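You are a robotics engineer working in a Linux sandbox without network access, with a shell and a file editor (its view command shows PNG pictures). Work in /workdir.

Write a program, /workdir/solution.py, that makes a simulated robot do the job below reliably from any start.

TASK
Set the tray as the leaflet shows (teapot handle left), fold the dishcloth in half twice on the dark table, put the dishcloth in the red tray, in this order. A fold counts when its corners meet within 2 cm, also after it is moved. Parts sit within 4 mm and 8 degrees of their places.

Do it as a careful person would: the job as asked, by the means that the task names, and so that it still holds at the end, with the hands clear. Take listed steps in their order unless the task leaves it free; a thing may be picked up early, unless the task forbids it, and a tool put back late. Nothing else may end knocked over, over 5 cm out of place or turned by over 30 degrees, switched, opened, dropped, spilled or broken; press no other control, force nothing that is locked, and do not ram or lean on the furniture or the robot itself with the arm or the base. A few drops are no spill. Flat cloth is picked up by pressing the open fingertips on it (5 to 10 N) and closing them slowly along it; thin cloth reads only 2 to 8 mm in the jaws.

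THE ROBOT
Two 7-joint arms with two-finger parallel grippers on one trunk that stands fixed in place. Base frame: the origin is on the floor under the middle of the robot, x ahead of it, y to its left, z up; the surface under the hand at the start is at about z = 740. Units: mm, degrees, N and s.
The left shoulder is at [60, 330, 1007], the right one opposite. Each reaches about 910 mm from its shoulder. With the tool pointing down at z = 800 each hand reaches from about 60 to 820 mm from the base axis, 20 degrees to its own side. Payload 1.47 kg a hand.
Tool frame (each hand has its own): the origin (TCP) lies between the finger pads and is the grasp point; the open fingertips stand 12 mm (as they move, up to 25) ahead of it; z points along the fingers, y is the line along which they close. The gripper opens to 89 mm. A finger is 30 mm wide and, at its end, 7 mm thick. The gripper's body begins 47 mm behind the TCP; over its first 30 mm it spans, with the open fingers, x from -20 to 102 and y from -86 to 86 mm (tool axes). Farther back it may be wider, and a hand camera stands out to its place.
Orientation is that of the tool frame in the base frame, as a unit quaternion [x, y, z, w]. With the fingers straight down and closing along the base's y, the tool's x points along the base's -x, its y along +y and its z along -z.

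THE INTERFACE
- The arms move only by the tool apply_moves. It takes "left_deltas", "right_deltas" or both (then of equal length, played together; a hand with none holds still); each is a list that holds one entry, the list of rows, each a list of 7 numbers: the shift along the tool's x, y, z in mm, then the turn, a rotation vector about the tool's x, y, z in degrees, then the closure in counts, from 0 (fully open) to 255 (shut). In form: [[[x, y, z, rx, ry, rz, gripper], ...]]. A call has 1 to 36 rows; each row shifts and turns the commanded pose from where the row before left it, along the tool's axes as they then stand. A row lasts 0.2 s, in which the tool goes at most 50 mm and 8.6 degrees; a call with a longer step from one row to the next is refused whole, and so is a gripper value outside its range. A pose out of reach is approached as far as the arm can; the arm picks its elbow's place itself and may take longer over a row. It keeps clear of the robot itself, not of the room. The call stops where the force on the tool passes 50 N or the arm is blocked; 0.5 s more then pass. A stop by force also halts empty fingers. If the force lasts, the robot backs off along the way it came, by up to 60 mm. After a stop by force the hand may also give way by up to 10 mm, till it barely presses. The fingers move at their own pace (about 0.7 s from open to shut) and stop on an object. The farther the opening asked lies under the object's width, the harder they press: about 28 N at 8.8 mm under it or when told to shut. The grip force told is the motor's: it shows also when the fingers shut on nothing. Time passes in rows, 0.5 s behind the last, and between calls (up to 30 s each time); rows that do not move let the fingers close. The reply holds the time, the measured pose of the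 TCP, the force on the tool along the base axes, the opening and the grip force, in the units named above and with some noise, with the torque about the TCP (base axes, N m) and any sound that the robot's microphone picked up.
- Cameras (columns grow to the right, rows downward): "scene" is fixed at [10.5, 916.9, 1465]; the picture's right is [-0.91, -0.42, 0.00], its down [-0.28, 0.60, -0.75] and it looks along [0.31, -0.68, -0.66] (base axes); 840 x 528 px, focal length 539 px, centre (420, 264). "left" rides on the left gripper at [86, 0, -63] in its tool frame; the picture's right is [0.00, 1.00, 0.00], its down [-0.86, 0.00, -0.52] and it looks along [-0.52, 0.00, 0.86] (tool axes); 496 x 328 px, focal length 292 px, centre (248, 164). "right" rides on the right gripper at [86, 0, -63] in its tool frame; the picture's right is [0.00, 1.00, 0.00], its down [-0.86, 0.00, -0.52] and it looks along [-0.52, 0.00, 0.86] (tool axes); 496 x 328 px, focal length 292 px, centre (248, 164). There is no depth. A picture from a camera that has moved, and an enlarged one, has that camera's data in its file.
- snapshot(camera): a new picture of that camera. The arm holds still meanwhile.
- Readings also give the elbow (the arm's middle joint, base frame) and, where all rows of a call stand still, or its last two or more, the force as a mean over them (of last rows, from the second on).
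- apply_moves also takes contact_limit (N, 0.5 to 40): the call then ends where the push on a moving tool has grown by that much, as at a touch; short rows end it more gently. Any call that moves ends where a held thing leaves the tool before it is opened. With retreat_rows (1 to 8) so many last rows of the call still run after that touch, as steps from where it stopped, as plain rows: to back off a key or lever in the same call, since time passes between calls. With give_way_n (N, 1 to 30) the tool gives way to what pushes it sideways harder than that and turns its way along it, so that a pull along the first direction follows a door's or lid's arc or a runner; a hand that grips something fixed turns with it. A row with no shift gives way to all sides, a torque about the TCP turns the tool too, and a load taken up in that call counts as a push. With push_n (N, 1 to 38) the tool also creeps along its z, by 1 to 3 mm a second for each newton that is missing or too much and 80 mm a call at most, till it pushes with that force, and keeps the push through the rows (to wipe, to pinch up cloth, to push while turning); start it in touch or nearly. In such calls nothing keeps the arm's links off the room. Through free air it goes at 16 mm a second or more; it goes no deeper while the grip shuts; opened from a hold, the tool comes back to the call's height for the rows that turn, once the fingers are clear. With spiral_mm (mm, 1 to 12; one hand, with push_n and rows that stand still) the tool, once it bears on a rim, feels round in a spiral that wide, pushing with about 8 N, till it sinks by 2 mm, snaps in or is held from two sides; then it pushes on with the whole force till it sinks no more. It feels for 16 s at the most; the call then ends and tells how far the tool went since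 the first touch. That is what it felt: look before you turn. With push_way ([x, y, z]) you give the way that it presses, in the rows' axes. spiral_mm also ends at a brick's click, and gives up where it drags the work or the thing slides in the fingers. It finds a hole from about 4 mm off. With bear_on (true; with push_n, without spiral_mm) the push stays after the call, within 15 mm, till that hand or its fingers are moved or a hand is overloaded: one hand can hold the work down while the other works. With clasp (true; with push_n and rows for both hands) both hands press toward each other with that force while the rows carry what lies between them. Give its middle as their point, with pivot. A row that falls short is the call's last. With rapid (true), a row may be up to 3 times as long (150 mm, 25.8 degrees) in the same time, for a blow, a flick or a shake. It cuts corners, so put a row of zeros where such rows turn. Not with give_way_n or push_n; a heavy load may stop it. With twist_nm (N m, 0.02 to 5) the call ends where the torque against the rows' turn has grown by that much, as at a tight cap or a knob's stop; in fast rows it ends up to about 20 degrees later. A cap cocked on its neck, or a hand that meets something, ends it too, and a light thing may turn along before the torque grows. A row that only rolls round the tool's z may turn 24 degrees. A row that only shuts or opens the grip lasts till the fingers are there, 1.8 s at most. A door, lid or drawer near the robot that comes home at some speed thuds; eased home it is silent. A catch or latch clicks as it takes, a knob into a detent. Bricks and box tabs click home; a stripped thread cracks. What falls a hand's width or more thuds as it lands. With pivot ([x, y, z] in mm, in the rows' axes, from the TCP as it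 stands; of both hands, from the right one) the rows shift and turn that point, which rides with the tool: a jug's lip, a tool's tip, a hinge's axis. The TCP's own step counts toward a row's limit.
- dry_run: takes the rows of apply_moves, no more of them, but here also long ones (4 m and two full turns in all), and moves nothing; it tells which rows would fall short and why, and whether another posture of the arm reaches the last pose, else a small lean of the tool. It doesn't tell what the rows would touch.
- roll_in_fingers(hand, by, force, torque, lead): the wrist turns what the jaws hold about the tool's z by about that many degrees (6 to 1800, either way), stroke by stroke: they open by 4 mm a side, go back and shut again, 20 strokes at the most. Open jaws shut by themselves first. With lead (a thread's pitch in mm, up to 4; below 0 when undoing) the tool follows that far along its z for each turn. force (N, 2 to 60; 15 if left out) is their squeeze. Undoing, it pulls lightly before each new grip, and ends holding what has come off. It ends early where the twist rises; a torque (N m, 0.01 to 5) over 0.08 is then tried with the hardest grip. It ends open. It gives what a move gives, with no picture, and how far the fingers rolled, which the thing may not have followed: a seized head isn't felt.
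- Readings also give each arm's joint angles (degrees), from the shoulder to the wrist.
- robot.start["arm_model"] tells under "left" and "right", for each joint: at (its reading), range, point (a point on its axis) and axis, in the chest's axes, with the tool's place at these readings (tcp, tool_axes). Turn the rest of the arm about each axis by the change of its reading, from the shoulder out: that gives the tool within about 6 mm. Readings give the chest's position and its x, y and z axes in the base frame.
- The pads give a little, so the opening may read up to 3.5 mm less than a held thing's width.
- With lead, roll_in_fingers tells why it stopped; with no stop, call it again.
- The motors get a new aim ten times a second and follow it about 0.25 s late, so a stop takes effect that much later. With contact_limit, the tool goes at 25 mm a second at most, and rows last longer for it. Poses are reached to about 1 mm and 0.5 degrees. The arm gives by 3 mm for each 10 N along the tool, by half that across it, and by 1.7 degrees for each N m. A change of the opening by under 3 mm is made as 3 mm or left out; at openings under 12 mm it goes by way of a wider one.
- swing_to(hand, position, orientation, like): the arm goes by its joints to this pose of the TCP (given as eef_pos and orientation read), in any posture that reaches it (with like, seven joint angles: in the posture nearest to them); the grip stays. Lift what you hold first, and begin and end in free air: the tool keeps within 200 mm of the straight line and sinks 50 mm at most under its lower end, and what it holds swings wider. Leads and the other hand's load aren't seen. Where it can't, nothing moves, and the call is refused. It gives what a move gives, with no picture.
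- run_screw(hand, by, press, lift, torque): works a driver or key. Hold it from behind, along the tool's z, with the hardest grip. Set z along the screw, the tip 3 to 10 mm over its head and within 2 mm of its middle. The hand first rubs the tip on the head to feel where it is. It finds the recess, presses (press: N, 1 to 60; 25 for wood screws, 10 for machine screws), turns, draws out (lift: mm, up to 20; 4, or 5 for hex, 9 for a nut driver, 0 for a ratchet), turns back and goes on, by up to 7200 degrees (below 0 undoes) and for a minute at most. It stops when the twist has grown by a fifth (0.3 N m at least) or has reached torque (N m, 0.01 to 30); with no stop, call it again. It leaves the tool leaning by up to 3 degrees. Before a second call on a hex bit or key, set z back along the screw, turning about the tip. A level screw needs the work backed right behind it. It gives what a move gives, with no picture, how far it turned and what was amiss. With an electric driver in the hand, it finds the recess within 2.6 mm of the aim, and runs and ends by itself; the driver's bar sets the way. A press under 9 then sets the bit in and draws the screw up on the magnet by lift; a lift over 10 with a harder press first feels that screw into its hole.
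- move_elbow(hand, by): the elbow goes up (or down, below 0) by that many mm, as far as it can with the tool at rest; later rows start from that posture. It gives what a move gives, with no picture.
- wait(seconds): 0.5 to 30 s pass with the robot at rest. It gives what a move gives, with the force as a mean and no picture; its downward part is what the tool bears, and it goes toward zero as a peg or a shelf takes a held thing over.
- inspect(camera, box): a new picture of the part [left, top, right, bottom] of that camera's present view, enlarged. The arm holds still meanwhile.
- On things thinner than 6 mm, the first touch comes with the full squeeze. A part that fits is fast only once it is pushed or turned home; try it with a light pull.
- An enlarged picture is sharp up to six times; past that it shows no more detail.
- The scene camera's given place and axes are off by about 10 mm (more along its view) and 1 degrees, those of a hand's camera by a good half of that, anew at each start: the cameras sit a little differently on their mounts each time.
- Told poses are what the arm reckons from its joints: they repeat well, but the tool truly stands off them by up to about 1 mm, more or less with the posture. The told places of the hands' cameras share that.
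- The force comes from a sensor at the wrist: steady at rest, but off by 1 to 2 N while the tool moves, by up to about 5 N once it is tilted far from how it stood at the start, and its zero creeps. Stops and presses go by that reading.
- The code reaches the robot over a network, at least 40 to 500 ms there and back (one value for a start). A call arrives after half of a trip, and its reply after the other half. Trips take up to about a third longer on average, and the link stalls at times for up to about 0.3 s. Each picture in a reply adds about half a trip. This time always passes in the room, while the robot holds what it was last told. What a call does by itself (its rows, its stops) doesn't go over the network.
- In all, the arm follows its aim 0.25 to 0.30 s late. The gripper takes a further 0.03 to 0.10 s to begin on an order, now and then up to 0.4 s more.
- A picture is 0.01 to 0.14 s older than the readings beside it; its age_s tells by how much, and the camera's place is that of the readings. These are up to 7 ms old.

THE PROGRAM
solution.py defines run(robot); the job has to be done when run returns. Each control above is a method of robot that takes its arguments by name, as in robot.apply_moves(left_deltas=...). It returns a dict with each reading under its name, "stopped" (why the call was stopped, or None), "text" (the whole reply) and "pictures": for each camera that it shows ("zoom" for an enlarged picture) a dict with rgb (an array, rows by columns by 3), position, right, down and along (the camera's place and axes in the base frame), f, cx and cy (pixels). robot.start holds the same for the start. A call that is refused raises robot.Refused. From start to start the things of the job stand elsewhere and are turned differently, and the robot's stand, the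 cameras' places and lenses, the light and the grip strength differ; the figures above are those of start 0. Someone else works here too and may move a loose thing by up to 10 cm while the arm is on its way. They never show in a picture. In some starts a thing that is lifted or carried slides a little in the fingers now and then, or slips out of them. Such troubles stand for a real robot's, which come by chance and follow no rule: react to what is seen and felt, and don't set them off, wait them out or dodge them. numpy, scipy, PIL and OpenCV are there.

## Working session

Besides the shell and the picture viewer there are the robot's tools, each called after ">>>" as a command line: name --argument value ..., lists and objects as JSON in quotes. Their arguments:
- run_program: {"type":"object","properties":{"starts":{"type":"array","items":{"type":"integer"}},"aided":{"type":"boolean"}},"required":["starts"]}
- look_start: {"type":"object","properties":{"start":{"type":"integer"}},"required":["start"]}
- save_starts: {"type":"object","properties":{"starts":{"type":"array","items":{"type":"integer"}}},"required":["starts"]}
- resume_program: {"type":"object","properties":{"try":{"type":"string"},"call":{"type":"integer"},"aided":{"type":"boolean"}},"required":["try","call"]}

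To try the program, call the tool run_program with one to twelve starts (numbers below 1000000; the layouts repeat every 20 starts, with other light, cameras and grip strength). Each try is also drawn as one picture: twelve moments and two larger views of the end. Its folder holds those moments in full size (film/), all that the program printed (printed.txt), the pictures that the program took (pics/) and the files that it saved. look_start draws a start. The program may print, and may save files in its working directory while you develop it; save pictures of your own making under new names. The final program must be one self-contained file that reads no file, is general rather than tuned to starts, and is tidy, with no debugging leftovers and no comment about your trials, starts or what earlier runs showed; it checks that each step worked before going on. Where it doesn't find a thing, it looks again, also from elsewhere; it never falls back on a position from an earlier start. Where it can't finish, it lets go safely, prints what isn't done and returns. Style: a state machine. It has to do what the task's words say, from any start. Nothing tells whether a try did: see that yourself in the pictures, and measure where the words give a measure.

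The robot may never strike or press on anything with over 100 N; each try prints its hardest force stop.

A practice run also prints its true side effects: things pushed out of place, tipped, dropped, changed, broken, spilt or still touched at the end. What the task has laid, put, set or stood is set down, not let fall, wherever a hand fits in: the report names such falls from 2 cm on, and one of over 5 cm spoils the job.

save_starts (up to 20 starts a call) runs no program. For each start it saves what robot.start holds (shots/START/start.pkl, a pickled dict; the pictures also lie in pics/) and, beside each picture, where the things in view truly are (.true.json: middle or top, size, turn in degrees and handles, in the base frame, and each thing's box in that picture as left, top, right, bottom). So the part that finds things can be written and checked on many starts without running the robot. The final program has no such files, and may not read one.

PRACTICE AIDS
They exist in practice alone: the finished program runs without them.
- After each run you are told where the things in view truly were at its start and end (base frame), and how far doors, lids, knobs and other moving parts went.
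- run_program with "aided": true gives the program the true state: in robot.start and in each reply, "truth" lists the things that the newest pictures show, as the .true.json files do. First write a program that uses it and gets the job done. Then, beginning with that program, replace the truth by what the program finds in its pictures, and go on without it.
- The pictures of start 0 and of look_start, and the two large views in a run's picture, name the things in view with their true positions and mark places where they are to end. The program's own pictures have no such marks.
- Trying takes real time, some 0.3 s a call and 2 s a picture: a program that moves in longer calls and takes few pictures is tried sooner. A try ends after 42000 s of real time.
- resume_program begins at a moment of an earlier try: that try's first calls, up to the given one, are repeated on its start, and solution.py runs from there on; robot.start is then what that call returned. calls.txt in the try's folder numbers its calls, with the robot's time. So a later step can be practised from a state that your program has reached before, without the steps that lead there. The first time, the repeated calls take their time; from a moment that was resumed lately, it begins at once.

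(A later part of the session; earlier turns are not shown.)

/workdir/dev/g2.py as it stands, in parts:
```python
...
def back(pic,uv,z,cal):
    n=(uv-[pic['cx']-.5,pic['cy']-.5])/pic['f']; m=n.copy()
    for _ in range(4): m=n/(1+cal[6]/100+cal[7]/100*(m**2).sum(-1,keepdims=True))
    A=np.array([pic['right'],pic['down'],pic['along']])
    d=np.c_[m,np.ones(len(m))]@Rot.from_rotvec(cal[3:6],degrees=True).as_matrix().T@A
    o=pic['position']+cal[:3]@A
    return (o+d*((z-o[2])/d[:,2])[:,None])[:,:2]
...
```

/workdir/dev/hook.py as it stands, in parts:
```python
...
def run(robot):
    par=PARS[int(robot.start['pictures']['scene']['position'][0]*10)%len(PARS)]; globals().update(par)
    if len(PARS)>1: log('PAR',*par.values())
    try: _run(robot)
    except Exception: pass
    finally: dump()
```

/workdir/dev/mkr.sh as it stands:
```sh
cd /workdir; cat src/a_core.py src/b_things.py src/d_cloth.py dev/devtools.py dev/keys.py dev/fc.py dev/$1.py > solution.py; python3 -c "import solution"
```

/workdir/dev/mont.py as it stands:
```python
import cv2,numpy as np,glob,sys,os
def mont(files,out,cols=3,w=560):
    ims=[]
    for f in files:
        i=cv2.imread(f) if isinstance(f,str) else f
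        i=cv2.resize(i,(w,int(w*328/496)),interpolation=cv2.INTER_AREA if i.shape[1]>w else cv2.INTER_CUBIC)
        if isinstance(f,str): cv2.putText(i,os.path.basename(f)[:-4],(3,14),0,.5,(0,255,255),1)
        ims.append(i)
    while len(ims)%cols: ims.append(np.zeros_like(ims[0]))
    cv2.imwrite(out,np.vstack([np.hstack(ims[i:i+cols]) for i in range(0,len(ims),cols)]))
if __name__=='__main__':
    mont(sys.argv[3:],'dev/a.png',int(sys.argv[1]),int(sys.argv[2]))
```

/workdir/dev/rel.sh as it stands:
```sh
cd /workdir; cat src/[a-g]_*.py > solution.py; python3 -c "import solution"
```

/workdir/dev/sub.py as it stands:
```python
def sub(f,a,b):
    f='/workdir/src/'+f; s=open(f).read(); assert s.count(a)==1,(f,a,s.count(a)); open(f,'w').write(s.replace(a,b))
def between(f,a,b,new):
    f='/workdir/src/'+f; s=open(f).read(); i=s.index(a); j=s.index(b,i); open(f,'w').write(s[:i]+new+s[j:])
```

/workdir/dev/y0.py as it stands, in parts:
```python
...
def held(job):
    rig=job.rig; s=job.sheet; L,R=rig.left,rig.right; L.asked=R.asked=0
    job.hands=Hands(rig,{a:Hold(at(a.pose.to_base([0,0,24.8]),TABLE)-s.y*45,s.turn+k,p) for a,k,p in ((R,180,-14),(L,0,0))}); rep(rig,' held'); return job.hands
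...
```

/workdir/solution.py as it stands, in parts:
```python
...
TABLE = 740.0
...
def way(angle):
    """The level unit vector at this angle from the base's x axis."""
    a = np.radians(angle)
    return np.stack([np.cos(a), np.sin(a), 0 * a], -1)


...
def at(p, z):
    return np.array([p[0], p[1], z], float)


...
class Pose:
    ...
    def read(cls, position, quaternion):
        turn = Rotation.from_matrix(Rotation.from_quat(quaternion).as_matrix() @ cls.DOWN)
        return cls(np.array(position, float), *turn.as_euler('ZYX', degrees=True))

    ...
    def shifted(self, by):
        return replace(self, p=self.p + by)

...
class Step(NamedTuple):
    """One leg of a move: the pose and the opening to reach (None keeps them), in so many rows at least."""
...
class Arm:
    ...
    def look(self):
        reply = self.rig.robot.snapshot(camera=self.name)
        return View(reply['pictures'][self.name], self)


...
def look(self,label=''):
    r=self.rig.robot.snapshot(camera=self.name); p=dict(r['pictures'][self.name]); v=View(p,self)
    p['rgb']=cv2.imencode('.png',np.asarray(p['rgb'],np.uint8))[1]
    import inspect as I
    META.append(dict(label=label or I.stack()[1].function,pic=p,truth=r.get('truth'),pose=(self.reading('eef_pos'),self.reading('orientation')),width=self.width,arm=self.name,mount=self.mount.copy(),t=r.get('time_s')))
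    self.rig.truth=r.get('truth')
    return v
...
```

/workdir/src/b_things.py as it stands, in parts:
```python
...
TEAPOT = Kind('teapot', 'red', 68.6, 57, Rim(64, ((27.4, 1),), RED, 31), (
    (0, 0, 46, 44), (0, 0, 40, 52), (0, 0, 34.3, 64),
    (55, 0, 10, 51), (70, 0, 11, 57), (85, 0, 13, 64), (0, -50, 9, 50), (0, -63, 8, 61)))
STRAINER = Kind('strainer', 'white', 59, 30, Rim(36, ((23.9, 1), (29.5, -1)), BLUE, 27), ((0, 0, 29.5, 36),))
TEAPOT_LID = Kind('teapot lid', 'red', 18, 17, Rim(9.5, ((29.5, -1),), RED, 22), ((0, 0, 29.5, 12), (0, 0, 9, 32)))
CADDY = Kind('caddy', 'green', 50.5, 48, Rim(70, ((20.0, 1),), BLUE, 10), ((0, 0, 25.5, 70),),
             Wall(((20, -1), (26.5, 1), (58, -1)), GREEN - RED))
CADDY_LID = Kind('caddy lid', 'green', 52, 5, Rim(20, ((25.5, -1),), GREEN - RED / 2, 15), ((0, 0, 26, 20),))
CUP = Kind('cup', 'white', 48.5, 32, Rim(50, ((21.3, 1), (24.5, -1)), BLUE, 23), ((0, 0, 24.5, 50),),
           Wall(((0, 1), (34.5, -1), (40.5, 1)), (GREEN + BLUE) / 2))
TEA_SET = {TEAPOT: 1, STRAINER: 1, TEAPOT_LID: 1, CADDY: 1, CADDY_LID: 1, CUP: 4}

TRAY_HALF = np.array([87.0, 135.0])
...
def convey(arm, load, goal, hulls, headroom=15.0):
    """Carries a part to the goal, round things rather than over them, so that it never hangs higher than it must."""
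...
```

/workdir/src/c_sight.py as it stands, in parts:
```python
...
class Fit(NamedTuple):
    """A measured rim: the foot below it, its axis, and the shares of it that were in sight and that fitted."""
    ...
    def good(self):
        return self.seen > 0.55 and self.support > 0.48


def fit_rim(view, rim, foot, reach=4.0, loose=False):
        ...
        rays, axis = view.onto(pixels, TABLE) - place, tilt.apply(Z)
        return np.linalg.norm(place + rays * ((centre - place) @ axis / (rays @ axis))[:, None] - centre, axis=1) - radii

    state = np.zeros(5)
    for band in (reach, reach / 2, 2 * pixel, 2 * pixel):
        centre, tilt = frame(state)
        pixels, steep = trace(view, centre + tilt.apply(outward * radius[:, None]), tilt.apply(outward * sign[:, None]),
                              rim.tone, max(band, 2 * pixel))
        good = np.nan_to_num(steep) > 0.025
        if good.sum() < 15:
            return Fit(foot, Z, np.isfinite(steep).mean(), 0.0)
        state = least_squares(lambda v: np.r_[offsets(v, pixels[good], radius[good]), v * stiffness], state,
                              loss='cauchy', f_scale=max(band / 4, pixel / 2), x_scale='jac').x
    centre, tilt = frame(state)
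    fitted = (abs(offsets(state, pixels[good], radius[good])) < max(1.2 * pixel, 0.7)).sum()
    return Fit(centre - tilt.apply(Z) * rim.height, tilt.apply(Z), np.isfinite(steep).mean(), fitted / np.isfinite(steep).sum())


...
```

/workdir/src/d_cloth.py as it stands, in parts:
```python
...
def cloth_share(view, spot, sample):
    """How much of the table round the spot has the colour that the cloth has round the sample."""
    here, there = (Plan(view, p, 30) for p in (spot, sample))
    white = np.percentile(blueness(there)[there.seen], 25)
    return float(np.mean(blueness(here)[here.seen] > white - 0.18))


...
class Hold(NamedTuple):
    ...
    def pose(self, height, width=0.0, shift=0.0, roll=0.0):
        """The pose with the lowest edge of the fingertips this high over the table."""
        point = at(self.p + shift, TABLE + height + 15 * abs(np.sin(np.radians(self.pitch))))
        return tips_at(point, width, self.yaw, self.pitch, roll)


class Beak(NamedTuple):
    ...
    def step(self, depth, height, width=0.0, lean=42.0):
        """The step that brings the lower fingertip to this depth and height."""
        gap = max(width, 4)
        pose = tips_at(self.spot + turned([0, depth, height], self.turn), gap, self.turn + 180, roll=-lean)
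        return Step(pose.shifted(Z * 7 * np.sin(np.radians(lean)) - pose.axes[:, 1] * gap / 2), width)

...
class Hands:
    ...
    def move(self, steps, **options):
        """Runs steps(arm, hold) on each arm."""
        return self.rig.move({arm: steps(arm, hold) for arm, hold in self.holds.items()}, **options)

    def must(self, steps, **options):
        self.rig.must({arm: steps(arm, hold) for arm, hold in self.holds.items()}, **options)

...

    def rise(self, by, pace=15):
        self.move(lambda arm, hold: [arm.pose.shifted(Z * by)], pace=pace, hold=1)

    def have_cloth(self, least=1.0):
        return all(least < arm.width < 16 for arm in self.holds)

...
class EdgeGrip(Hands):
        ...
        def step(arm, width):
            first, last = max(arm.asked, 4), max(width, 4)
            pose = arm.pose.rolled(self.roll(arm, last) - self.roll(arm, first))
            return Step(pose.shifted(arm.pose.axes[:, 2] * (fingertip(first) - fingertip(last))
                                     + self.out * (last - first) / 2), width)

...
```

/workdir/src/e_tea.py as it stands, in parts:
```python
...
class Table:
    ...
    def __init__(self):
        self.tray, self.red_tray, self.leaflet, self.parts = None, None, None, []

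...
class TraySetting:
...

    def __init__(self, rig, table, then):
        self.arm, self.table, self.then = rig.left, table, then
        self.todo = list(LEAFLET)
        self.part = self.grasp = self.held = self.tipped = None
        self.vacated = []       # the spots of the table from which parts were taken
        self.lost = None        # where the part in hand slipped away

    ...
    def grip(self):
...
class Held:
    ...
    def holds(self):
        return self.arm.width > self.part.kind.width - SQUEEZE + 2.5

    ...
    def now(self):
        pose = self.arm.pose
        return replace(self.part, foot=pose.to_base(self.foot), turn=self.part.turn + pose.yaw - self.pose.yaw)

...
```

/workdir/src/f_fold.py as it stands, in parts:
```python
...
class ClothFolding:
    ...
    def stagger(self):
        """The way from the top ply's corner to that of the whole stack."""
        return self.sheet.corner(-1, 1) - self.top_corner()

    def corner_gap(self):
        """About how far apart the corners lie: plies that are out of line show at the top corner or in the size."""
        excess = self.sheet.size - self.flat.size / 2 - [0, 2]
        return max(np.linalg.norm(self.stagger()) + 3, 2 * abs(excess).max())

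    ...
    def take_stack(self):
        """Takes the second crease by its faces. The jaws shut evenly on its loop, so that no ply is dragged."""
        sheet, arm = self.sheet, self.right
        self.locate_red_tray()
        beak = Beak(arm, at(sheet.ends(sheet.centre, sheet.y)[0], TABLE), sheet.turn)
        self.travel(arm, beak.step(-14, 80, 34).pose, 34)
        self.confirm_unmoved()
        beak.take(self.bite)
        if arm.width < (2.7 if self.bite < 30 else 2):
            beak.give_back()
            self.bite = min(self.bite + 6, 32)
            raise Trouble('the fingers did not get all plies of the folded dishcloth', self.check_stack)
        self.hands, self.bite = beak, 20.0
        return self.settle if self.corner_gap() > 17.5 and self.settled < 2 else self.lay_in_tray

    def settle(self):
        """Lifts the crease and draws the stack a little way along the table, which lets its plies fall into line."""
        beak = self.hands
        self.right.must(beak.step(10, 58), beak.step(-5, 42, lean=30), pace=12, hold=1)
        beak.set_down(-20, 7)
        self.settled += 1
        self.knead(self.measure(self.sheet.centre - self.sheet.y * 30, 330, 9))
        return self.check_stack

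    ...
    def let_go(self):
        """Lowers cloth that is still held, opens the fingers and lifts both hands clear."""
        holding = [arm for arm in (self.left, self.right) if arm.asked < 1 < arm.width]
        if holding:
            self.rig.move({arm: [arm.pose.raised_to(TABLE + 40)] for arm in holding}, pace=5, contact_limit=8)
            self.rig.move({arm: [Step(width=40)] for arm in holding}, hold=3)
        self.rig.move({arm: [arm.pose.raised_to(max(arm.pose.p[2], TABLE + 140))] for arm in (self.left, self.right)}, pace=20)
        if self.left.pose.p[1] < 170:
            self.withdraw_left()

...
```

```bash
cd /workdir && cp -r src src_v164 && sh dev/rel.sh && awk 'length>120 {print FILENAME": "FNR": "$0}' src/*.py; python3 - <<'E'
import ast,re,collections
s=open('solution.py').read(); t=ast.parse(s)
use=collections.Counter(re.findall(r'[A-Za-z_][A-Za-z_0-9]*',re.sub(r'""".*?"""|#.*?\n','\n',s,flags=re.S)))
print('once',[n for n in {getattr(x,'name',None) or (x.id if isinstance(x,ast.Name) and isinstance(x.ctx,ast.Store) else x.attr if isinstance(x,ast.Attribute) and isinstance(x.ctx,ast.Store) else None) for x in ast.walk(t)} if n and use[n]<2])
for f in ast.walk(t):
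    if isinstance(f,ast.FunctionDef):
        st={x.id for x in ast.walk(f) if isinstance(x,ast.Name) and isinstance(x.ctx,ast.Store)}|{a.arg for a in f.args.args}; ld={x.id for x in ast.walk(f) if isinstance(x,ast.Name) and isinstance(x.ctx,ast.Load)}
        if st-ld-{'_','self'}: print(f.name,st-ld-{'_','self'})
E
grep -n "have_cloth(\|\.rise(\|plies" src/*.py | grep -v '"""' | cut -c1-150
```

```text
src/c_sight.py: 90:         return np.linalg.norm(place + rays * ((centre - place) @ axis / (rays @ axis))[:, None] - centre, axis=1) - radii
src/c_sight.py: 104:     return Fit(centre - tilt.apply(Z) * rim.height, tilt.apply(Z), np.isfinite(steep).mean(), fitted / np.isfinite(steep).sum())
src/d_cloth.py: 191:         self.arm.move(self.step(-14, level, 34), self.step(depth - 15, level, 15), self.step(depth, level), pace=3, hold=3)
src/d_cloth.py: 258:         self.move(lambda arm, hold: [arm.pose.shifted(Z * 14), Step(width=84), Step(width=74), arm.pose.shifted(Z * 50)],
src/e_tea.py: 112:     PROBES = [0 * X] + [r * way(a) for r, angles in ((2.4, (0, 180, 90, 270)), (4.8, range(0, 360, 45)), (7.2, (0, 180)))
src/e_tea.py: 256:         convey(arm, replace(part, foot=at(held.now().foot, TABLE + 25)), replace(pose.shifted(Z * 35), pitch=pitch), hulls, 30)
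src/f_fold.py: 182:             grip.must(lambda arm, hold: [hold.pose(25, 0, sheet.y * 15), hold.pose(48, 0, sheet.y * 45)], pace=12, hold=2)
src/f_fold.py: 183:             if cloth_share(self.left.look(), holds[self.left].p - sheet.y * 12, holds[self.left].p + sheet.y * 85) < 0.1:
src/f_fold.py: 325:         self.rig.move({arm: [arm.pose.raised_to(max(arm.pose.p[2], TABLE + 140))] for arm in (self.left, self.right)}, pace=20)
once ['numpy', 'TEA_SET']
src/d_cloth.py:226:    def have_cloth(self, least=1.0):
src/d_cloth.py:266:        self.rise(60)
src/d_cloth.py:278:    def __init__(self, rig, holds, out, opening, plies):
src/d_cloth.py:280:        self.out, self.opening, self.plies = out, opening, plies
src/d_cloth.py:281:        self.drop = dict.fromkeys(holds, 0.85 * plies)      # how far the outer fingertip stands below the inner
src/d_cloth.py:299:        self.must(lambda arm, hold: [self.over(arm, 2 * self.plies + 4)], pace=8, hold=3)
src/d_cloth.py:325:        last = 8 + 3 * self.plies
src/d_cloth.py:327:        self.move(lambda arm, hold: [hold.pose(16 + 2 * self.plies)], pace=8, hold=2)
src/d_cloth.py:331:        height = 2 * self.plies + 4
src/f_fold.py:116:        drag.rise(60)
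src/f_fold.py:133:        if not self.hands.have_cloth():
src/f_fold.py:181:        if grip.have_cloth() and self.left.width > 3.3:
src/f_fold.py:187:        raise Trouble('the fingers did not get both plies of the dishcloth')
src/f_fold.py:271:            raise Trouble('the fingers did not get all plies of the folded dishcloth', self.check_stack)
```

```bash
cd /workdir && python3 - <<'E'
import sys; sys.path.insert(0,'dev')
from sub import *
sub('b_things.py',"TEA_SET = {TEAPOT: 1, STRAINER: 1, TEAPOT_LID: 1, CADDY: 1, CADDY_LID: 1, CUP: 4}\n","")
sub('c_sight.py',"""        return np.linalg.norm(place + rays * ((centre - place) @ axis / (rays @ axis))[:, None] - centre, axis=1) - radii
""","""        spots = place + rays * ((centre - place) @ axis / (rays @ axis))[:, None]
        return np.linalg.norm(spots - centre, axis=1) - radii
""")
sub('c_sight.py',"""        good = np.nan_to_num(steep) > 0.025
        if good.sum() < 15:
            return Fit(foot, Z, np.isfinite(steep).mean(), 0.0)
""","""        seen, good = np.isfinite(steep), np.nan_to_num(steep) > 0.025
        if good.sum() < 15:
            return Fit(foot, Z, seen.mean(), 0.0)
""")
sub('c_sight.py',"np.isfinite(steep).mean(), fitted / np.isfinite(steep).sum())","seen.mean(), fitted / seen.sum())")
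sub('d_cloth.py',"self.step(depth, level), pace=3, hold=3)","self.step(depth, level),\n                      pace=3, hold=3)")
sub('d_cloth.py',"""Step(width=84), Step(width=74), arm.pose.shifted(Z * 50)],
                  pace=12, hold=1)""","""Step(width=84), Step(width=74),
                                     arm.pose.shifted(Z * 50)], pace=12, hold=1)""")
sub('d_cloth.py',"""    def rise(self, by, pace=15):
        self.move(lambda arm, hold: [arm.pose.shifted(Z * by)], pace=pace, hold=1)

    def have_cloth(self, least=1.0):
        return all(least < arm.width < 16 for arm in self.holds)""","""    def rise(self, by):
        self.move(lambda arm, hold: [arm.pose.shifted(Z * by)], pace=15, hold=1)

    def have_cloth(self):
        return all(1 < arm.width < 16 for arm in self.holds)""")
between('e_tea.py',"    PROBES = [","\n    def __init__(self, rig, table, then):",'''    PROBES = [radius * way(angle) for radius, angles in (
        (0, (0,)), (2.4, (0, 180, 90, 270)), (4.8, range(0, 360, 45)), (7.2, (0, 180))) for angle in angles]
''')
sub('e_tea.py',"""        convey(arm, replace(part, foot=at(held.now().foot, TABLE + 25)), replace(pose.shifted(Z * 35), pitch=pitch), hulls, 30)
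""","""        load = replace(part, foot=at(held.now().foot, TABLE + 25))
        convey(arm, load, replace(pose.shifted(Z * 35), pitch=pitch), hulls, headroom=30)
""")
sub('f_fold.py',"""            grip.must(lambda arm, hold: [hold.pose(25, 0, sheet.y * 15), hold.pose(48, 0, sheet.y * 45)], pace=12, hold=2)
            if cloth_share(self.left.look(), holds[self.left].p - sheet.y * 12, holds[self.left].p + sheet.y * 85) < 0.1:
""","""            grip.must(lambda arm, hold: [hold.pose(25, 0, sheet.y * 15), hold.pose(48, 0, sheet.y * 45)],
                      pace=12, hold=2)
            spot = holds[self.left].p
            if cloth_share(self.left.look(), spot - sheet.y * 12, spot + sheet.y * 85) < 0.1:
""")
sub('f_fold.py',"""        holding = [arm for arm in (self.left, self.right) if arm.asked < 1 < arm.width]
""","""        arms = self.left, self.right
        holding = [arm for arm in arms if arm.asked < 1 < arm.width]
""")
sub('f_fold.py',"TABLE + 140))] for arm in (self.left, self.right)}, pace=20)","TABLE + 140))] for arm in arms}, pace=20)")
sub('f_fold.py',"""        return self.settle if self.corner_gap() > 17.5 and self.settled < 2 else self.lay_in_tray
""","""        top_is_short = self.stagger() @ sheet.y > 14
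        return self.settle if self.corner_gap() > 17.5 and self.settled < 2 and not top_is_short else self.lay_in_tray
""")
sub('f_fold.py','"""Lifts the crease and draws the stack a little way along the table, which lets its plies fall into line."""','"""Draws the stack a little way by its lifted crease: the plies fall into line, and the top one draws back."""')
E
sh dev/rel.sh && awk 'length>120' solution.py; wc -l solution.py; grep -n -i "trial\|run \|start \|truth\|open(\|debug" solution.py | head -20
```

```text
2022 solution.py
180:        """Poses from start to end that keep the wrist away from the shoulder's axis."""
258:        """A move that has to run to its end."""
323:    """A view redrawn from above, true to scale at the level of its centre. Rows run along x, columns along y."""
535:    start = arm.pose
645:    start = foot + Z * rim.height
646:    pixel = float(np.linalg.norm(start - place)) / view.f
650:        return start + state[:3], Rotation.from_rotvec([*state[3:], 0], degrees=True)
1807:        run = X * (1.15 * length + 25)
```

>>> run_program --starts '[200,201,202,207,208,212,213,214,215,216,217,218]'

```text
start 200: the program ran to its end; ended at 746 s after 335 calls; force stops 0; side effects: none; picture: runs/165_start200/film.png
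truly, at the start (base frame, mm): clay teapot middle [306.0, 307.0, 772.0], turned 4.0 degrees; tea strainer middle [249.0, 138.0, 758.0], turned 90.0 degrees; teapot lid middle [247.0, 55.0, 756.0], turned 78.0 degrees; green tea caddy middle [328.0, 168.0, 775.0], turned 87.0 degrees; caddy lid middle [338.0, 66.0, 750.0], turned 70.0 degrees; tasting cup middle [541.0, 437.0, 765.0], turned 134.0 degrees; tasting cup middle [255.0, 472.0, 765.0], turned -59.0 degrees; tasting cup middle [371.0, 447.0, 765.0], turned 74.0 degrees; tasting cup middle [432.0, 537.0, 765.0], turned -119.0 degrees; dishcloth middle [378.0, -133.0, 741.0], its own corners [[205.0, 13.0, 741.0], [200.0, -261.0, 741.0], [543.0, -273.0, 741.0], [548.0, 1.0, 742.0]], 100% lying open; dark table top [530.0, 0.0, 740.0], turned -90.0 degrees; towel basket top [400.0, -400.0, 745.0], turned -90.0 degrees; bamboo tea tray middle [485.0, 225.0, 748.0], turned -90.0 degrees; tea tray leaflet middle [755.0, 148.0, 873.0], turned -90.0 degrees; red tray middle [400.0, -400.0, 755.0], turned -90.0 degrees
truly, at the end (base frame, mm): clay teapot middle [533.0, 272.0, 780.0], turned 179.0 degrees; tea strainer middle [521.0, 246.0, 796.0], turned 93.0 degrees; teapot lid middle [521.0, 246.0, 823.0], turned 138.0 degrees; green tea caddy middle [391.0, 300.0, 779.0], turned 85.0 degrees; caddy lid middle [338.0, 66.0, 750.0], turned 70.0 degrees; tasting cup middle [541.0, 437.0, 765.0], turned 134.0 degrees; tasting cup middle [255.0, 472.0, 765.0], turned -59.0 degrees; tasting cup middle [371.0, 447.0, 765.0], turned 74.0 degrees; tasting cup middle [432.0, 537.0, 765.0], turned -119.0 degrees; dishcloth middle [378.0, -133.0, 741.0], its own corners [[205.0, 13.0, 741.0], [200.0, -261.0, 741.0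], [543.0, -273.0, 741.0], [548.0, 1.0, 742.0]], 100% lying open; dark table top [530.0, 0.0, 740.0], turned -90.0 degrees; towel basket top [400.0, -400.0, 745.0], turned -90.0 degrees; red tray middle [400.0, -400.0, 755.0], turned -90.0 degrees; bamboo tea tray middle [487.0, 226.0, 748.0], turned -91.0 degrees
approach: the caddy is not where it was
survey: the caddy was not found
survey: the caddy was not found
survey: the caddy was not found
survey: the caddy was not found
survey: the caddy was not found
survey: the caddy was not found
Not done: the caddy is not set; the caddy lid is not set; the cup is not set; the cup is not set; the cup is not set; the cup is not set; the first fold's corners do not meet; the second fold's corners do not meet; the dishcloth is not in the red tray.

start 201: the program ran to its end; ended at 626 s after 337 calls; force stops 0; side effects: none; picture: runs/165_start201/film.png
truly, at the start (base frame, mm): clay teapot middle [367.0, 294.0, 772.0], turned 1.0 degrees; tea strainer middle [361.0, 162.0, 758.0], turned 104.0 degrees; teapot lid middle [327.0, 77.0, 756.0], turned 90.0 degrees; green tea caddy middle [452.0, 164.0, 775.0], turned 94.0 degrees; caddy lid middle [431.0, 60.0, 750.0], turned 97.0 degrees; tasting cup middle [380.0, 542.0, 765.0], turned 46.0 degrees; tasting cup middle [772.0, 397.0, 765.0], turned 54.0 degrees; tasting cup middle [527.0, 416.0, 765.0], turned 47.0 degrees; tasting cup middle [376.0, 451.0, 765.0], turned -14.0 degrees; dishcloth middle [466.0, -130.0, 741.0], its own corners [[286.0, 7.0, 741.0], [295.0, -266.0, 741.0], [638.0, -261.0, 741.0], [629.0, 12.0, 742.0]], 100% lying open; dark table top [630.0, 0.0, 740.0], turned -90.0 degrees; towel basket top [500.0, -400.0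, 745.0], turned -90.0 degrees; bamboo tea tray middle [585.0, 225.0, 748.0], turned -90.0 degrees; red tray middle [500.0, -400.0, 755.0], turned -90.0 degrees; tea tray leaflet middle [824.0, 121.0, 873.0], turned -94.0 degrees
truly, at the end (base frame, mm): clay teapot middle [631.0, 272.0, 780.0], turned 180.0 degrees; teapot lid middle [620.0, 246.0, 823.0], turned 121.0 degrees; green tea caddy middle [626.0, 137.0, 783.0], turned 74.0 degrees; caddy lid middle [626.0, 137.0, 814.0], turned 91.0 degrees; tasting cup middle [533.0, 322.0, 773.0], turned 107.0 degrees; tasting cup middle [533.0, 258.0, 773.0], turned 53.0 degrees; tasting cup middle [533.0, 130.0, 773.0], turned 17.0 degrees; tasting cup middle [533.0, 194.0, 773.0], turned -145.0 degrees; dishcloth middle [501.0, -401.0, 750.0], its own corners [[412.0, -334.0, 747.0], [430.0, -334.0, 750.0], [427.0, -342.0, 751.0], [420.0, -340.0, 746.0]], 28% lying open; towel basket top [500.0, -400.0, 745.0], turned -90.0 degrees; red tray middle [500.0, -400.0, 755.0], turned -90.0 degrees; bamboo tea tray middle [585.0, 225.0, 748.0], turned -90.0 degrees
grip: the caddy lid is not where it was
Not done: the second fold's corners do not meet.

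start 202: the program ran to its end; ended at 756 s after 393 calls; force stops 0; side effects: none; picture: runs/165_start202/film.png
truly, at the start (base frame, mm): clay teapot middle [375.0, 211.0, 772.0], turned -2.0 degrees; tea strainer middle [344.0, 62.0, 758.0], turned 84.0 degrees; teapot lid middle [353.0, -33.0, 756.0], turned 116.0 degrees; green tea caddy middle [441.0, 55.0, 775.0], turned 96.0 degrees; caddy lid middle [507.0, -53.0, 750.0], turned 87.0 degrees; tasting cup middle [590.0, 319.0, 765.0], turned 133.0 degrees; tasting cup middle [591.0, 432.0, 765.0], turned -9.0 degrees; tasting cup middle [502.0, 367.0, 765.0], turned 27.0 degrees; tasting cup middle [339.0, 375.0, 765.0], turned -117.0 degrees; dishcloth middle [491.0, -248.0, 741.0], its own corners [[317.0, -104.0, 741.0], [314.0, -377.0, 741.0], [657.0, -386.0, 741.0], [660.0, -112.0, 742.0]], 100% lying open; dark table top [630.0, -100.0, 740.0], turned -90.0 degrees; towel basket top [500.0, -500.0, 745.0], turned -90.0 degrees; bamboo tea tray middle [585.0, 125.0, 748.0], turned -90.0 degrees; tea tray leaflet middle [826.0, 163.0, 873.0], turned -94.0 degrees
truly, at the end (base frame, mm): clay teapot middle [632.0, 171.0, 780.0], turned 177.0 degrees; teapot lid middle [621.0, 146.0, 823.0], turned -174.0 degrees; green tea caddy middle [626.0, 37.0, 783.0], turned 86.0 degrees; caddy lid middle [626.0, 37.0, 814.0], turned 138.0 degrees; tasting cup middle [533.0, 29.0, 773.0], turned 103.0 degrees; tasting cup middle [533.0, 158.0, 773.0], turned -72.0 degrees; tasting cup middle [533.0, 94.0, 773.0], turned -72.0 degrees; tasting cup middle [532.0, 221.0, 773.0], turned -38.0 degrees; dishcloth middle [487.0, -495.0, 751.0], its own corners [[402.0, -433.0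, 748.0], [406.0, -455.0, 749.0], [396.0, -451.0, 752.0], [412.0, -437.0, 746.0]], 27% lying open; dark table top [630.0, -100.0, 740.0], turned -90.0 degrees; towel basket top [500.0, -500.0, 745.0], turned -90.0 degrees; red tray middle [500.0, -500.0, 755.0], turned -90.0 degrees; orange offer flag middle [580.0, 700.0, 773.0], turned -90.0 degrees; bamboo tea tray middle [585.0, 125.0, 748.0], turned -90.0 degrees
take_stack: the dishcloth is not where it was
take_stack: the dishcloth is not where it was
take_stack: the dishcloth is not where it was
take_stack: the dishcloth is not where it was
Done.

start 207: the program ran to its end; ended at 663 s after 307 calls; force stops 0; side effects: none; picture: runs/165_start207/film.png
truly, at the start (base frame, mm): clay teapot middle [389.0, 343.0, 772.0], turned -6.0 degrees; tea strainer middle [338.0, 209.0, 758.0], turned 98.0 degrees; teapot lid middle [331.0, 126.0, 756.0], turned 94.0 degrees; green tea caddy middle [435.0, 199.0, 775.0], turned 83.0 degrees; caddy lid middle [452.0, 122.0, 750.0], turned 83.0 degrees; tasting cup middle [645.0, 489.0, 765.0], turned 62.0 degrees; tasting cup middle [624.0, 588.0, 765.0], turned 146.0 degrees; tasting cup middle [429.0, 483.0, 765.0], turned -67.0 degrees; tasting cup middle [451.0, 575.0, 765.0], turned -150.0 degrees; dishcloth middle [532.0, -86.0, 741.0], its own corners [[365.0, 67.0, 741.0], [349.0, -206.0, 741.0], [691.0, -232.0, 741.0], [707.0, 41.0, 742.0]], 100% lying open; dark table top [630.0, 50.0, 740.0], turned -90.0 degrees; towel basket top [500.0, -350.0, 745.0], turned -90.0 degrees; bamboo tea tray middle [585.0, 275.0, 748.0], turned -90.0 degrees; red tray middle [500.0, -350.0, 755.0], turned -90.0 degrees
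truly, at the end (base frame, mm): clay teapot middle [630.0, 322.0, 780.0], turned -179.0 degrees; teapot lid middle [619.0, 295.0, 823.0], turned -166.0 degrees; green tea caddy middle [625.0, 187.0, 783.0], turned 63.0 degrees; caddy lid middle [626.0, 186.0, 814.0], turned 84.0 degrees; tasting cup middle [532.0, 243.0, 773.0], turned -37.0 degrees; tasting cup middle [533.0, 372.0, 773.0], turned -134.0 degrees; tasting cup middle [532.0, 179.0, 773.0], turned -106.0 degrees; tasting cup middle [533.0, 306.0, 773.0], turned -50.0 degrees; dishcloth middle [500.0, -343.0, 750.0], its own corners [[415.0, -271.0, 748.0], [422.0, -275.0, 755.0], [424.0, -290.0, 752.0], [425.0, -276.0, 746.0]], 28% lying open; dark table top [630.0, 50.0, 740.0], turned -90.0 degrees; towel basket top [500.0, -350.0, 745.0], turned -90.0 degrees; red tray middle [500.0, -350.0, 755.0], turned -90.0 degrees; bamboo tea tray middle [585.0, 275.0, 748.0], turned -90.0 degrees
Done.

start 208: the program ran to its end; ended at 681 s after 390 calls; force stops 0; side effects: none; picture: runs/165_start208/film.png
truly, at the start (base frame, mm): clay teapot middle [324.0, 327.0, 772.0], turned -3.0 degrees; tea strainer middle [302.0, 192.0, 758.0], turned 75.0 degrees; teapot lid middle [299.0, 106.0, 756.0], turned 96.0 degrees; green tea caddy middle [401.0, 210.0, 775.0], turned 91.0 degrees; caddy lid middle [417.0, 93.0, 750.0], turned -84.0 degrees; tasting cup middle [323.0, 465.0, 765.0], turned 72.0 degrees; tasting cup middle [492.0, 542.0, 765.0], turned -27.0 degrees; tasting cup middle [629.0, 555.0, 765.0], turned 134.0 degrees; tasting cup middle [429.0, 456.0, 765.0], turned -8.0 degrees; dishcloth middle [425.0, -88.0, 741.0], its own corners [[251.0, 57.0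, 741.0], [248.0, -217.0, 741.0], [591.0, -227.0, 741.0], [594.0, 47.0, 742.0]], 100% lying open; dark table top [580.0, 50.0, 740.0], turned -90.0 degrees; towel basket top [450.0, -350.0, 745.0], turned -90.0 degrees; bamboo tea tray middle [535.0, 275.0, 748.0], turned -90.0 degrees; tea tray leaflet middle [762.0, 263.0, 873.0], turned -84.0 degrees
truly, at the end (base frame, mm): clay teapot middle [583.0, 322.0, 780.0], turned 178.0 degrees; tea strainer middle [570.0, 296.0, 796.0], turned 105.0 degrees; teapot lid middle [570.0, 296.0, 823.0], turned 135.0 degrees; green tea caddy middle [576.0, 188.0, 783.0], turned 71.0 degrees; caddy lid middle [576.0, 188.0, 814.0], turned -115.0 degrees; tasting cup middle [483.0, 244.0, 773.0], turned -48.0 degrees; tasting cup middle [484.0, 307.0, 773.0], turned 73.0 degrees; tasting cup middle [483.0, 371.0, 773.0], turned 125.0 degrees; tasting cup middle [483.0, 180.0, 773.0], turned -48.0 degrees; dishcloth middle [451.0, -352.0, 749.0], its own corners [[367.0, -284.0, 748.0], [368.0, -287.0, 753.0], [370.0, -296.0, 755.0], [374.0, -290.0, 746.0]], 28% lying open; towel basket top [450.0, -350.0, 745.0], turned -90.0 degrees; red tray middle [450.0, -350.0, 755.0], turned -90.0 degrees; bamboo tea tray middle [535.0, 275.0, 748.0], turned -90.0 degrees; tea tray leaflet middle [762.0, 263.0, 873.0], turned -84.0 degrees
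set_down: the cup did not go into its place
Done.

start 212: the program ran to its end; ended at 552 s after 302 calls; force stops 0; side effects: none; picture: runs/165_start212/film.png
truly, at the start (base frame, mm): clay teapot middle [309.0, 374.0, 772.0], turned -1.0 degrees; tea strainer middle [246.0, 189.0, 758.0], turned 69.0 degrees; teapot lid middle [267.0, 101.0, 756.0], turned 89.0 degrees; green tea caddy middle [342.0, 191.0, 775.0], turned 100.0 degrees; caddy lid middle [350.0, 109.0, 750.0], turned 85.0 degrees; tasting cup middle [435.0, 468.0, 765.0], turned 103.0 degrees; tasting cup middle [453.0, 573.0, 765.0], turned -117.0 degrees; tasting cup middle [639.0, 484.0, 765.0], turned 52.0 degrees; dishcloth middle [370.0, -79.0, 741.0], its own corners [[199.0, 69.0, 741.0], [191.0, -205.0, 741.0], [533.0, -221.0, 741.0], [541.0, 53.0, 742.0]], 100% lying open; dark table top [530.0, 50.0, 740.0], turned -90.0 degrees; bamboo tea tray middle [485.0, 275.0, 748.0], turned -90.0 degrees; tea tray leaflet middle [752.0, 202.0, 873.0], turned -87.0 degrees; red tray middle [400.0, -350.0, 755.0], turned -90.0 degrees
truly, at the end (base frame, mm): clay teapot middle [531.0, 322.0, 780.0], turned -179.0 degrees; teapot lid middle [520.0, 295.0, 823.0], turned 179.0 degrees; green tea caddy middle [526.0, 187.0, 783.0], turned 90.0 degrees; caddy lid middle [526.0, 186.0, 814.0], turned 79.0 degrees; tasting cup middle [433.0, 243.0, 773.0], turned -100.0 degrees; tasting cup middle [432.0, 179.0, 773.0], turned 62.0 degrees; tasting cup middle [432.0, 307.0, 773.0], turned -17.0 degrees; tasting cup middle [433.0, 372.0, 773.0], turned 41.0 degrees; dishcloth middle [396.0, -354.0, 749.0], its own corners [[309.0, -290.0, 748.0], [310.0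, -291.0, 753.0], [312.0, -303.0, 755.0], [319.0, -294.0, 746.0]], 27% lying open; dark table top [530.0, 50.0, 740.0], turned -90.0 degrees; towel basket top [400.0, -350.0, 745.0], turned -90.0 degrees; bamboo tea tray middle [485.0, 275.0, 748.0], turned -90.0 degrees; red tray middle [400.0, -350.0, 755.0], turned -90.0 degrees; tea tray leaflet middle [752.0, 202.0, 873.0], turned -87.0 degrees
Done.

start 213: the program ran to its end; ended at 780 s after 349 calls; force stops 0; side effects: none; picture: runs/165_start213/film.png
truly, at the start (base frame, mm): clay teapot middle [390.0, 189.0, 772.0], turned 8.0 degrees; tea strainer middle [340.0, 51.0, 758.0], turned 86.0 degrees; teapot lid middle [352.0, -31.0, 756.0], turned 77.0 degrees; green tea caddy middle [459.0, 329.0, 775.0], turned 45.0 degrees; caddy lid middle [443.0, -57.0, 750.0], turned 99.0 degrees; tasting cup middle [448.0, 44.0, 765.0], turned -40.0 degrees; tasting cup middle [720.0, 437.0, 765.0], turned 57.0 degrees; tasting cup middle [565.0, 303.0, 765.0], turned 85.0 degrees; tasting cup middle [360.0, 340.0, 765.0], turned -176.0 degrees; dishcloth middle [511.0, -225.0, 741.0], its own corners [[339.0, -79.0, 741.0], [333.0, -352.0, 741.0], [676.0, -365.0, 741.0], [681.0, -92.0, 742.0]], 100% lying open; dark table top [630.0, -100.0, 740.0], turned -90.0 degrees; towel basket top [500.0, -500.0, 745.0], turned -90.0 degrees; bamboo tea tray middle [585.0, 125.0, 748.0], turned -90.0 degrees; tea tray leaflet middle [807.0, 31.0, 873.0], turned -84.0 degrees; red tray middle [500.0, -500.0, 755.0], turned -90.0 degrees
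truly, at the end (base frame, mm): clay teapot middle [632.0, 171.0, 780.0], turned 179.0 degrees; teapot lid middle [620.0, 144.0, 823.0], turned 127.0 degrees; green tea caddy middle [625.0, 36.0, 783.0], turned -3.0 degrees; caddy lid middle [625.0, 36.0, 814.0], turned 130.0 degrees; tasting cup middle [532.0, 29.0, 773.0], turned -30.0 degrees; tasting cup middle [533.0, 220.0, 773.0], turned 137.0 degrees; tasting cup middle [533.0, 93.0, 773.0], turned -25.0 degrees; tasting cup middle [533.0, 157.0, 773.0], turned 134.0 degrees; dishcloth middle [499.0, -501.0, 750.0], its own corners [[412.0, -434.0, 748.0], [417.0, -439.0, 750.0], [417.0, -451.0, 751.0], [424.0, -437.0, 746.0]], 27% lying open; dark table top [630.0, -100.0, 740.0], turned -90.0 degrees; towel basket top [500.0, -500.0, 745.0], turned -90.0 degrees; red tray middle [500.0, -500.0, 755.0], turned -90.0 degrees; bamboo tea tray middle [585.0, 125.0, 748.0], turned -90.0 degrees
grip: the caddy is not where it was
Done.

start 214: the program ran to its end; ended at 565 s after 328 calls; force stops 0; side effects: none; picture: runs/165_start214/film.png
truly, at the start (base frame, mm): clay teapot middle [271.0, 303.0, 772.0], turned 4.0 degrees; tea strainer middle [247.0, 175.0, 758.0], turned 94.0 degrees; teapot lid middle [251.0, 65.0, 756.0], turned 104.0 degrees; green tea caddy middle [336.0, 170.0, 775.0], turned 93.0 degrees; caddy lid middle [352.0, 73.0, 750.0], turned 79.0 degrees; tasting cup middle [304.0, 457.0, 765.0], turned 5.0 degrees; tasting cup middle [396.0, 458.0, 765.0], turned 99.0 degrees; tasting cup middle [493.0, 534.0, 765.0], turned 172.0 degrees; tasting cup middle [624.0, 448.0, 765.0], turned 69.0 degrees; dishcloth middle [389.0, -141.0, 741.0], its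 own corners [[216.0, 5.0, 741.0], [211.0, -268.0, 741.0], [554.0, -279.0, 741.0], [559.0, -6.0, 742.0]], 100% lying open; dark table top [530.0, 0.0, 740.0], turned -90.0 degrees; towel basket top [400.0, -400.0, 745.0], turned -90.0 degrees; bamboo tea tray middle [485.0, 225.0, 748.0], turned -90.0 degrees; red tray middle [400.0, -400.0, 755.0], turned -90.0 degrees; tea tray leaflet middle [719.0, 121.0, 873.0], turned -100.0 degrees
truly, at the end (base frame, mm): clay teapot middle [532.0, 273.0, 780.0], turned 179.0 degrees; teapot lid middle [520.0, 246.0, 823.0], turned 175.0 degrees; green tea caddy middle [525.0, 137.0, 783.0], turned 62.0 degrees; caddy lid middle [526.0, 137.0, 814.0], turned 68.0 degrees; tasting cup middle [433.0, 192.0, 773.0], turned -105.0 degrees; tasting cup middle [433.0, 129.0, 773.0], turned 48.0 degrees; tasting cup middle [434.0, 321.0, 773.0], turned -127.0 degrees; tasting cup middle [433.0, 257.0, 773.0], turned -161.0 degrees; dishcloth middle [400.0, -399.0, 749.0], its own corners [[316.0, -330.0, 748.0], [320.0, -335.0, 753.0], [317.0, -345.0, 754.0], [326.0, -334.0, 746.0]], 28% lying open; dark table top [530.0, 0.0, 740.0], turned -90.0 degrees; towel basket top [400.0, -400.0, 745.0], turned -90.0 degrees; red tray middle [400.0, -400.0, 755.0], turned -90.0 degrees; bamboo tea tray middle [485.0, 225.0, 748.0], turned -90.0 degrees
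grip: the cup is not where it was
Done.

start 215: the program ran to its end; ended at 669 s after 325 calls; force stops 0; side effects: none; picture: runs/165_start215/film.png
truly, at the start (base frame, mm): clay teapot middle [361.0, 380.0, 772.0], turned 1.0 degrees; tea strainer middle [326.0, 255.0, 758.0], turned 90.0 degrees; teapot lid middle [287.0, 166.0, 756.0], turned 92.0 degrees; green tea caddy middle [312.0, 520.0, 775.0], turned 139.0 degrees; caddy lid middle [401.0, 169.0, 750.0], turned 104.0 degrees; tasting cup middle [462.0, 614.0, 765.0], turned -47.0 degrees; tasting cup middle [621.0, 515.0, 765.0], turned 72.0 degrees; tasting cup middle [396.0, 517.0, 765.0], turned 165.0 degrees; tasting cup middle [562.0, 623.0, 765.0], turned 100.0 degrees; dishcloth middle [487.0, -36.0, 741.0], its own corners [[323.0, 120.0, 741.0], [302.0, -153.0, 741.0], [644.0, -184.0, 741.0], [664.0, 89.0, 742.0]], 100% lying open; dark table top [580.0, 100.0, 740.0], turned -90.0 degrees; towel basket top [450.0, -300.0, 745.0], turned -90.0 degrees; bamboo tea tray middle [535.0, 325.0, 748.0], turned -90.0 degrees; red tray middle [450.0, -300.0, 755.0], turned -90.0 degrees; tea tray leaflet middle [782.0, 251.0, 873.0], turned -87.0 degrees
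truly, at the end (base frame, mm): clay teapot middle [581.0, 372.0, 780.0], turned -179.0 degrees; teapot lid middle [569.0, 346.0, 823.0], turned 135.0 degrees; tasting cup middle [483.0, 357.0, 773.0], turned 43.0 degrees; tasting cup middle [484.0, 294.0, 773.0], turned -127.0 degrees; tasting cup middle [483.0, 229.0, 773.0], turned 121.0 degrees; tasting cup middle [482.0, 421.0, 773.0], turned 160.0 degrees; dishcloth middle [450.0, -298.0, 749.0], its own corners [[366.0, -228.0, 748.0], [373.0, -226.0, 751.0], [373.0, -241.0, 751.0], [375.0, -234.0, 746.0]], 28% lying open; towel basket top [450.0, -300.0, 745.0], turned -90.0 degrees; bamboo tea tray middle [535.0, 325.0, 748.0], turned -90.0 degrees; red tray middle [450.0, -300.0, 755.0], turned -90.0 degrees; tea tray leaflet middle [782.0, 251.0, 873.0], turned -87.0 degrees
grip: the caddy lid is not where it was
Done.

start 216: the program ran to its end; ended at 1221 s after 502 calls; force stops 0; side effects: none; picture: runs/165_start216/film.png
truly, at the start (base frame, mm): clay teapot middle [411.0, 280.0, 772.0], turned -1.0 degrees; tea strainer middle [344.0, 159.0, 758.0], turned 100.0 degrees; teapot lid middle [352.0, 78.0, 756.0], turned 87.0 degrees; green tea caddy middle [447.0, 143.0, 775.0], turned 93.0 degrees; caddy lid middle [433.0, 55.0, 750.0], turned 81.0 degrees; tasting cup middle [353.0, 433.0, 765.0], turned 66.0 degrees; tasting cup middle [582.0, 520.0, 765.0], turned -10.0 degrees; tasting cup middle [582.0, 414.0, 765.0], turned -98.0 degrees; tasting cup middle [445.0, 468.0, 765.0], turned -119.0 degrees; dishcloth middle [528.0, -133.0, 741.0], its own corners [[346.0, 1.0, 741.0], [359.0, -272.0, 741.0], [702.0, -261.0, 741.0], [689.0, 12.0, 742.0]],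 100% lying open; dark table top [630.0, 0.0, 740.0], turned -90.0 degrees; bamboo tea tray middle [585.0, 225.0, 748.0], turned -90.0 degrees; red tray middle [500.0, -400.0, 755.0], turned -90.0 degrees; tea tray leaflet middle [856.0, 174.0, 873.0], turned -90.0 degrees
truly, at the end (base frame, mm): clay teapot middle [633.0, 270.0, 780.0], turned 176.0 degrees; teapot lid middle [619.0, 244.0, 823.0], turned -175.0 degrees; green tea caddy middle [625.0, 136.0, 783.0], turned 84.0 degrees; caddy lid middle [626.0, 136.0, 814.0], turned 102.0 degrees; tasting cup middle [353.0, 433.0, 765.0], turned 66.0 degrees; tasting cup middle [582.0, 520.0, 765.0], turned -10.0 degrees; tasting cup middle [709.0, 604.0, 763.0], turned 76.0 degrees; tasting cup middle [445.0, 468.0, 765.0], turned -119.0 degrees; dishcloth middle [527.0, -125.0, 741.0], its own corners [[364.0, 14.0, 741.0], [356.0, -259.0, 741.0], [699.0, -252.0, 741.0], [681.0, 21.0, 742.0]], 100% lying open; dark table top [630.0, 0.0, 740.0], turned -90.0 degrees; towel basket top [500.0, -400.0, 745.0], turned -90.0 degrees; red tray middle [500.0, -400.0, 755.0], turned -90.0 degrees; bamboo tea tray middle [585.0, 225.0, 748.0], turned -90.0 degrees
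carry: a move did not get through (stopped in row 5 (left hand): the held thing left the tool; the commanded pose is now the measured one)
take_tipped: the fingers did not shut squarely on the cup
take_tipped: the fingers did not shut squarely on the cup
take_tipped: the fingers met something above the cup
take_tipped: the fingers did not shut squarely on the cup
take_tipped: the fingers did not shut squarely on the cup
take_tipped: the fingers met something above the cup
Not done: the cup is not set; the cup is not set; the cup is not set; the cup is not set; the first fold's corners do not meet; the second fold's corners do not meet; the dishcloth is not in the red tray.

start 217: the program ran to its end; ended at 628 s after 352 calls; force stops 0; side effects: none; picture: runs/165_start217/film.png
truly, at the start (base frame, mm): clay teapot middle [320.0, 373.0, 772.0], turned 178.0 degrees; tea strainer middle [251.0, 240.0, 758.0], turned 31.0 degrees; teapot lid middle [259.0, 61.0, 756.0], turned 88.0 degrees; green tea caddy middle [299.0, 145.0, 775.0], turned 61.0 degrees; caddy lid middle [342.0, 68.0, 750.0], turned 90.0 degrees; tasting cup middle [366.0, 506.0, 765.0], turned -35.0 degrees; tasting cup middle [478.0, 514.0, 765.0], turned -155.0 degrees; tasting cup middle [459.0, 422.0, 765.0], turned -156.0 degrees; tasting cup middle [706.0, 375.0, 765.0], turned 77.0 degrees; dishcloth middle [437.0, -129.0, 741.0], its own corners [[260.0, 13.0, 741.0], [261.0, -261.0, 741.0], [605.0, -265.0, 741.0], [603.0, 9.0, 742.0]], 100% lying open; dark table top [530.0, 0.0, 740.0], turned -90.0 degrees; bamboo tea tray middle [485.0, 225.0, 748.0], turned -90.0 degrees; tea tray leaflet middle [718.0, 90.0, 873.0], turned -96.0 degrees; red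 tray middle [400.0, -400.0, 755.0], turned -90.0 degrees
truly, at the end (base frame, mm): clay teapot middle [533.0, 272.0, 780.0], turned 180.0 degrees; tea strainer middle [520.0, 247.0, 796.0], turned -69.0 degrees; teapot lid middle [520.0, 247.0, 823.0], turned 168.0 degrees; green tea caddy middle [525.0, 137.0, 783.0], turned 62.0 degrees; caddy lid middle [525.0, 137.0, 814.0], turned 102.0 degrees; tasting cup middle [433.0, 193.0, 773.0], turned -165.0 degrees; tasting cup middle [433.0, 257.0, 773.0], turned 134.0 degrees; tasting cup middle [433.0, 130.0, 773.0], turned 165.0 degrees; tasting cup middle [433.0, 321.0, 773.0], turned 66.0 degrees; dishcloth middle [403.0, -400.0, 749.0], its own corners [[318.0, -329.0, 748.0], [325.0, -332.0, 750.0], [326.0, -342.0, 756.0], [330.0, -333.0, 746.0]], 27% lying open; dark table top [530.0, 0.0, 740.0], turned -90.0 degrees; towel basket top [400.0, -400.0, 745.0], turned -90.0 degrees; red tray middle [400.0, -400.0, 755.0], turned -90.0 degrees; bamboo tea tray middle [485.0, 225.0, 748.0], turned -90.0 degrees
survey: the cup was not found
Done.

start 218: the program ran to its end; ended at 589 s after 317 calls; force stops 0; side effects: none; picture: runs/165_start218/film.png
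truly, at the start (base frame, mm): clay teapot middle [393.0, 223.0, 772.0], turned -93.0 degrees; tea strainer middle [355.0, 73.0, 758.0], turned 76.0 degrees; teapot lid middle [366.0, -45.0, 756.0], turned 94.0 degrees; green tea caddy middle [455.0, 119.0, 775.0], turned 0.0 degrees; caddy lid middle [442.0, -32.0, 750.0], turned 90.0 degrees; tasting cup middle [500.0, 327.0, 765.0], turned 2.0 degrees; tasting cup middle [337.0, 438.0, 765.0], turned -24.0 degrees; tasting cup middle [567.0, 440.0, 765.0], turned 68.0 degrees; tasting cup middle [484.0, 415.0, 765.0], turned -104.0 degrees; dishcloth middle [469.0, -234.0, 741.0], its own corners [[301.0, -83.0, 741.0], [287.0, -356.0, 741.0], [630.0, -379.0, 741.0], [643.0, -105.0, 742.0]], 100% lying open; dark table top [630.0, -100.0, 740.0], turned -90.0 degrees; bamboo tea tray middle [585.0, 125.0, 748.0], turned -90.0 degrees; red tray middle [500.0, -500.0, 755.0], turned -90.0 degrees
truly, at the end (base frame, mm): tasting cup middle [533.0, 220.0, 773.0], turned 46.0 degrees; tasting cup middle [532.0, 156.0, 773.0], turned 8.0 degrees; tasting cup middle [533.0, 93.0, 773.0], turned 136.0 degrees; dishcloth middle [499.0, -503.0, 749.0], its own corners [[414.0, -432.0, 748.0], [422.0, -436.0, 751.0], [421.0, -444.0, 751.0], [425.0, -438.0, 746.0]], 28% lying open; towel basket top [500.0, -500.0, 745.0], turned -90.0 degrees; red tray middle [500.0, -500.0, 755.0], turned -90.0 degrees; red end cap middle [500.0, 685.0, 753.0], turned 90.0 degrees; orange offer flag middle [580.0, 700.0, 773.0], turned -90.0 degrees; bamboo tea tray middle [585.0, 125.0, 748.0], turned -90.0 degrees
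Done.
```

```bash
cd /workdir && ls runs/165_start200/ runs/165_start200/pics | head -20; ls runs/165_start200/pics/*.png | wc -l; cat $(ls runs/165_start200/pics/*.json | sed -n 10p); cat > dev/up.py <<'E'
import sys,glob,cv2,json,numpy as np; sys.path.insert(0,'dev')
from mont import mont
def pics(run): return sorted(glob.glob(f"runs/{run.replace('_','_start')}/pics/*.png"))
if __name__=='__main__':
    P=pics(sys.argv[1]); ims=[]
    for i in eval(sys.argv[4]):
        im=cv2.imread(P[i]); cv2.putText(im,f"{i} {P[i].split('/')[-1][:-4]}",(3,18),0,.7,(0,255,255),2); ims.append(im)
    mont(ims,'dev/a.png',int(sys.argv[2]),int(sys.argv[3]))
E
grep -c snapshot runs/165_start200/calls.txt
```

```text
runs/165_start200/:
calls.txt
film
film.png
pics
printed.txt
solution.py

runs/165_start200/pics:
000_left.json
000_left.png
000_right.json
000_right.png
000_scene.json
000_scene.png
005_left.json
005_left.png
008_left.json
008_left.png
010_left.json
149
{"position": [391.1, 376.7, 1135.1], "right": [-0.0024, -1.0, -0.0001], "down": [-0.9614, 0.0023, 0.2751], "along": [-0.2751, 0.0008, -0.9614], "f": 292.1, "cx": 248.0, "cy": 164.0, "age_s": 0.112}146
```

```bash
cd /workdir && python3 dev/up.py 165_200 5 305 "range(26,36)"
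```

```text
(no output)
```

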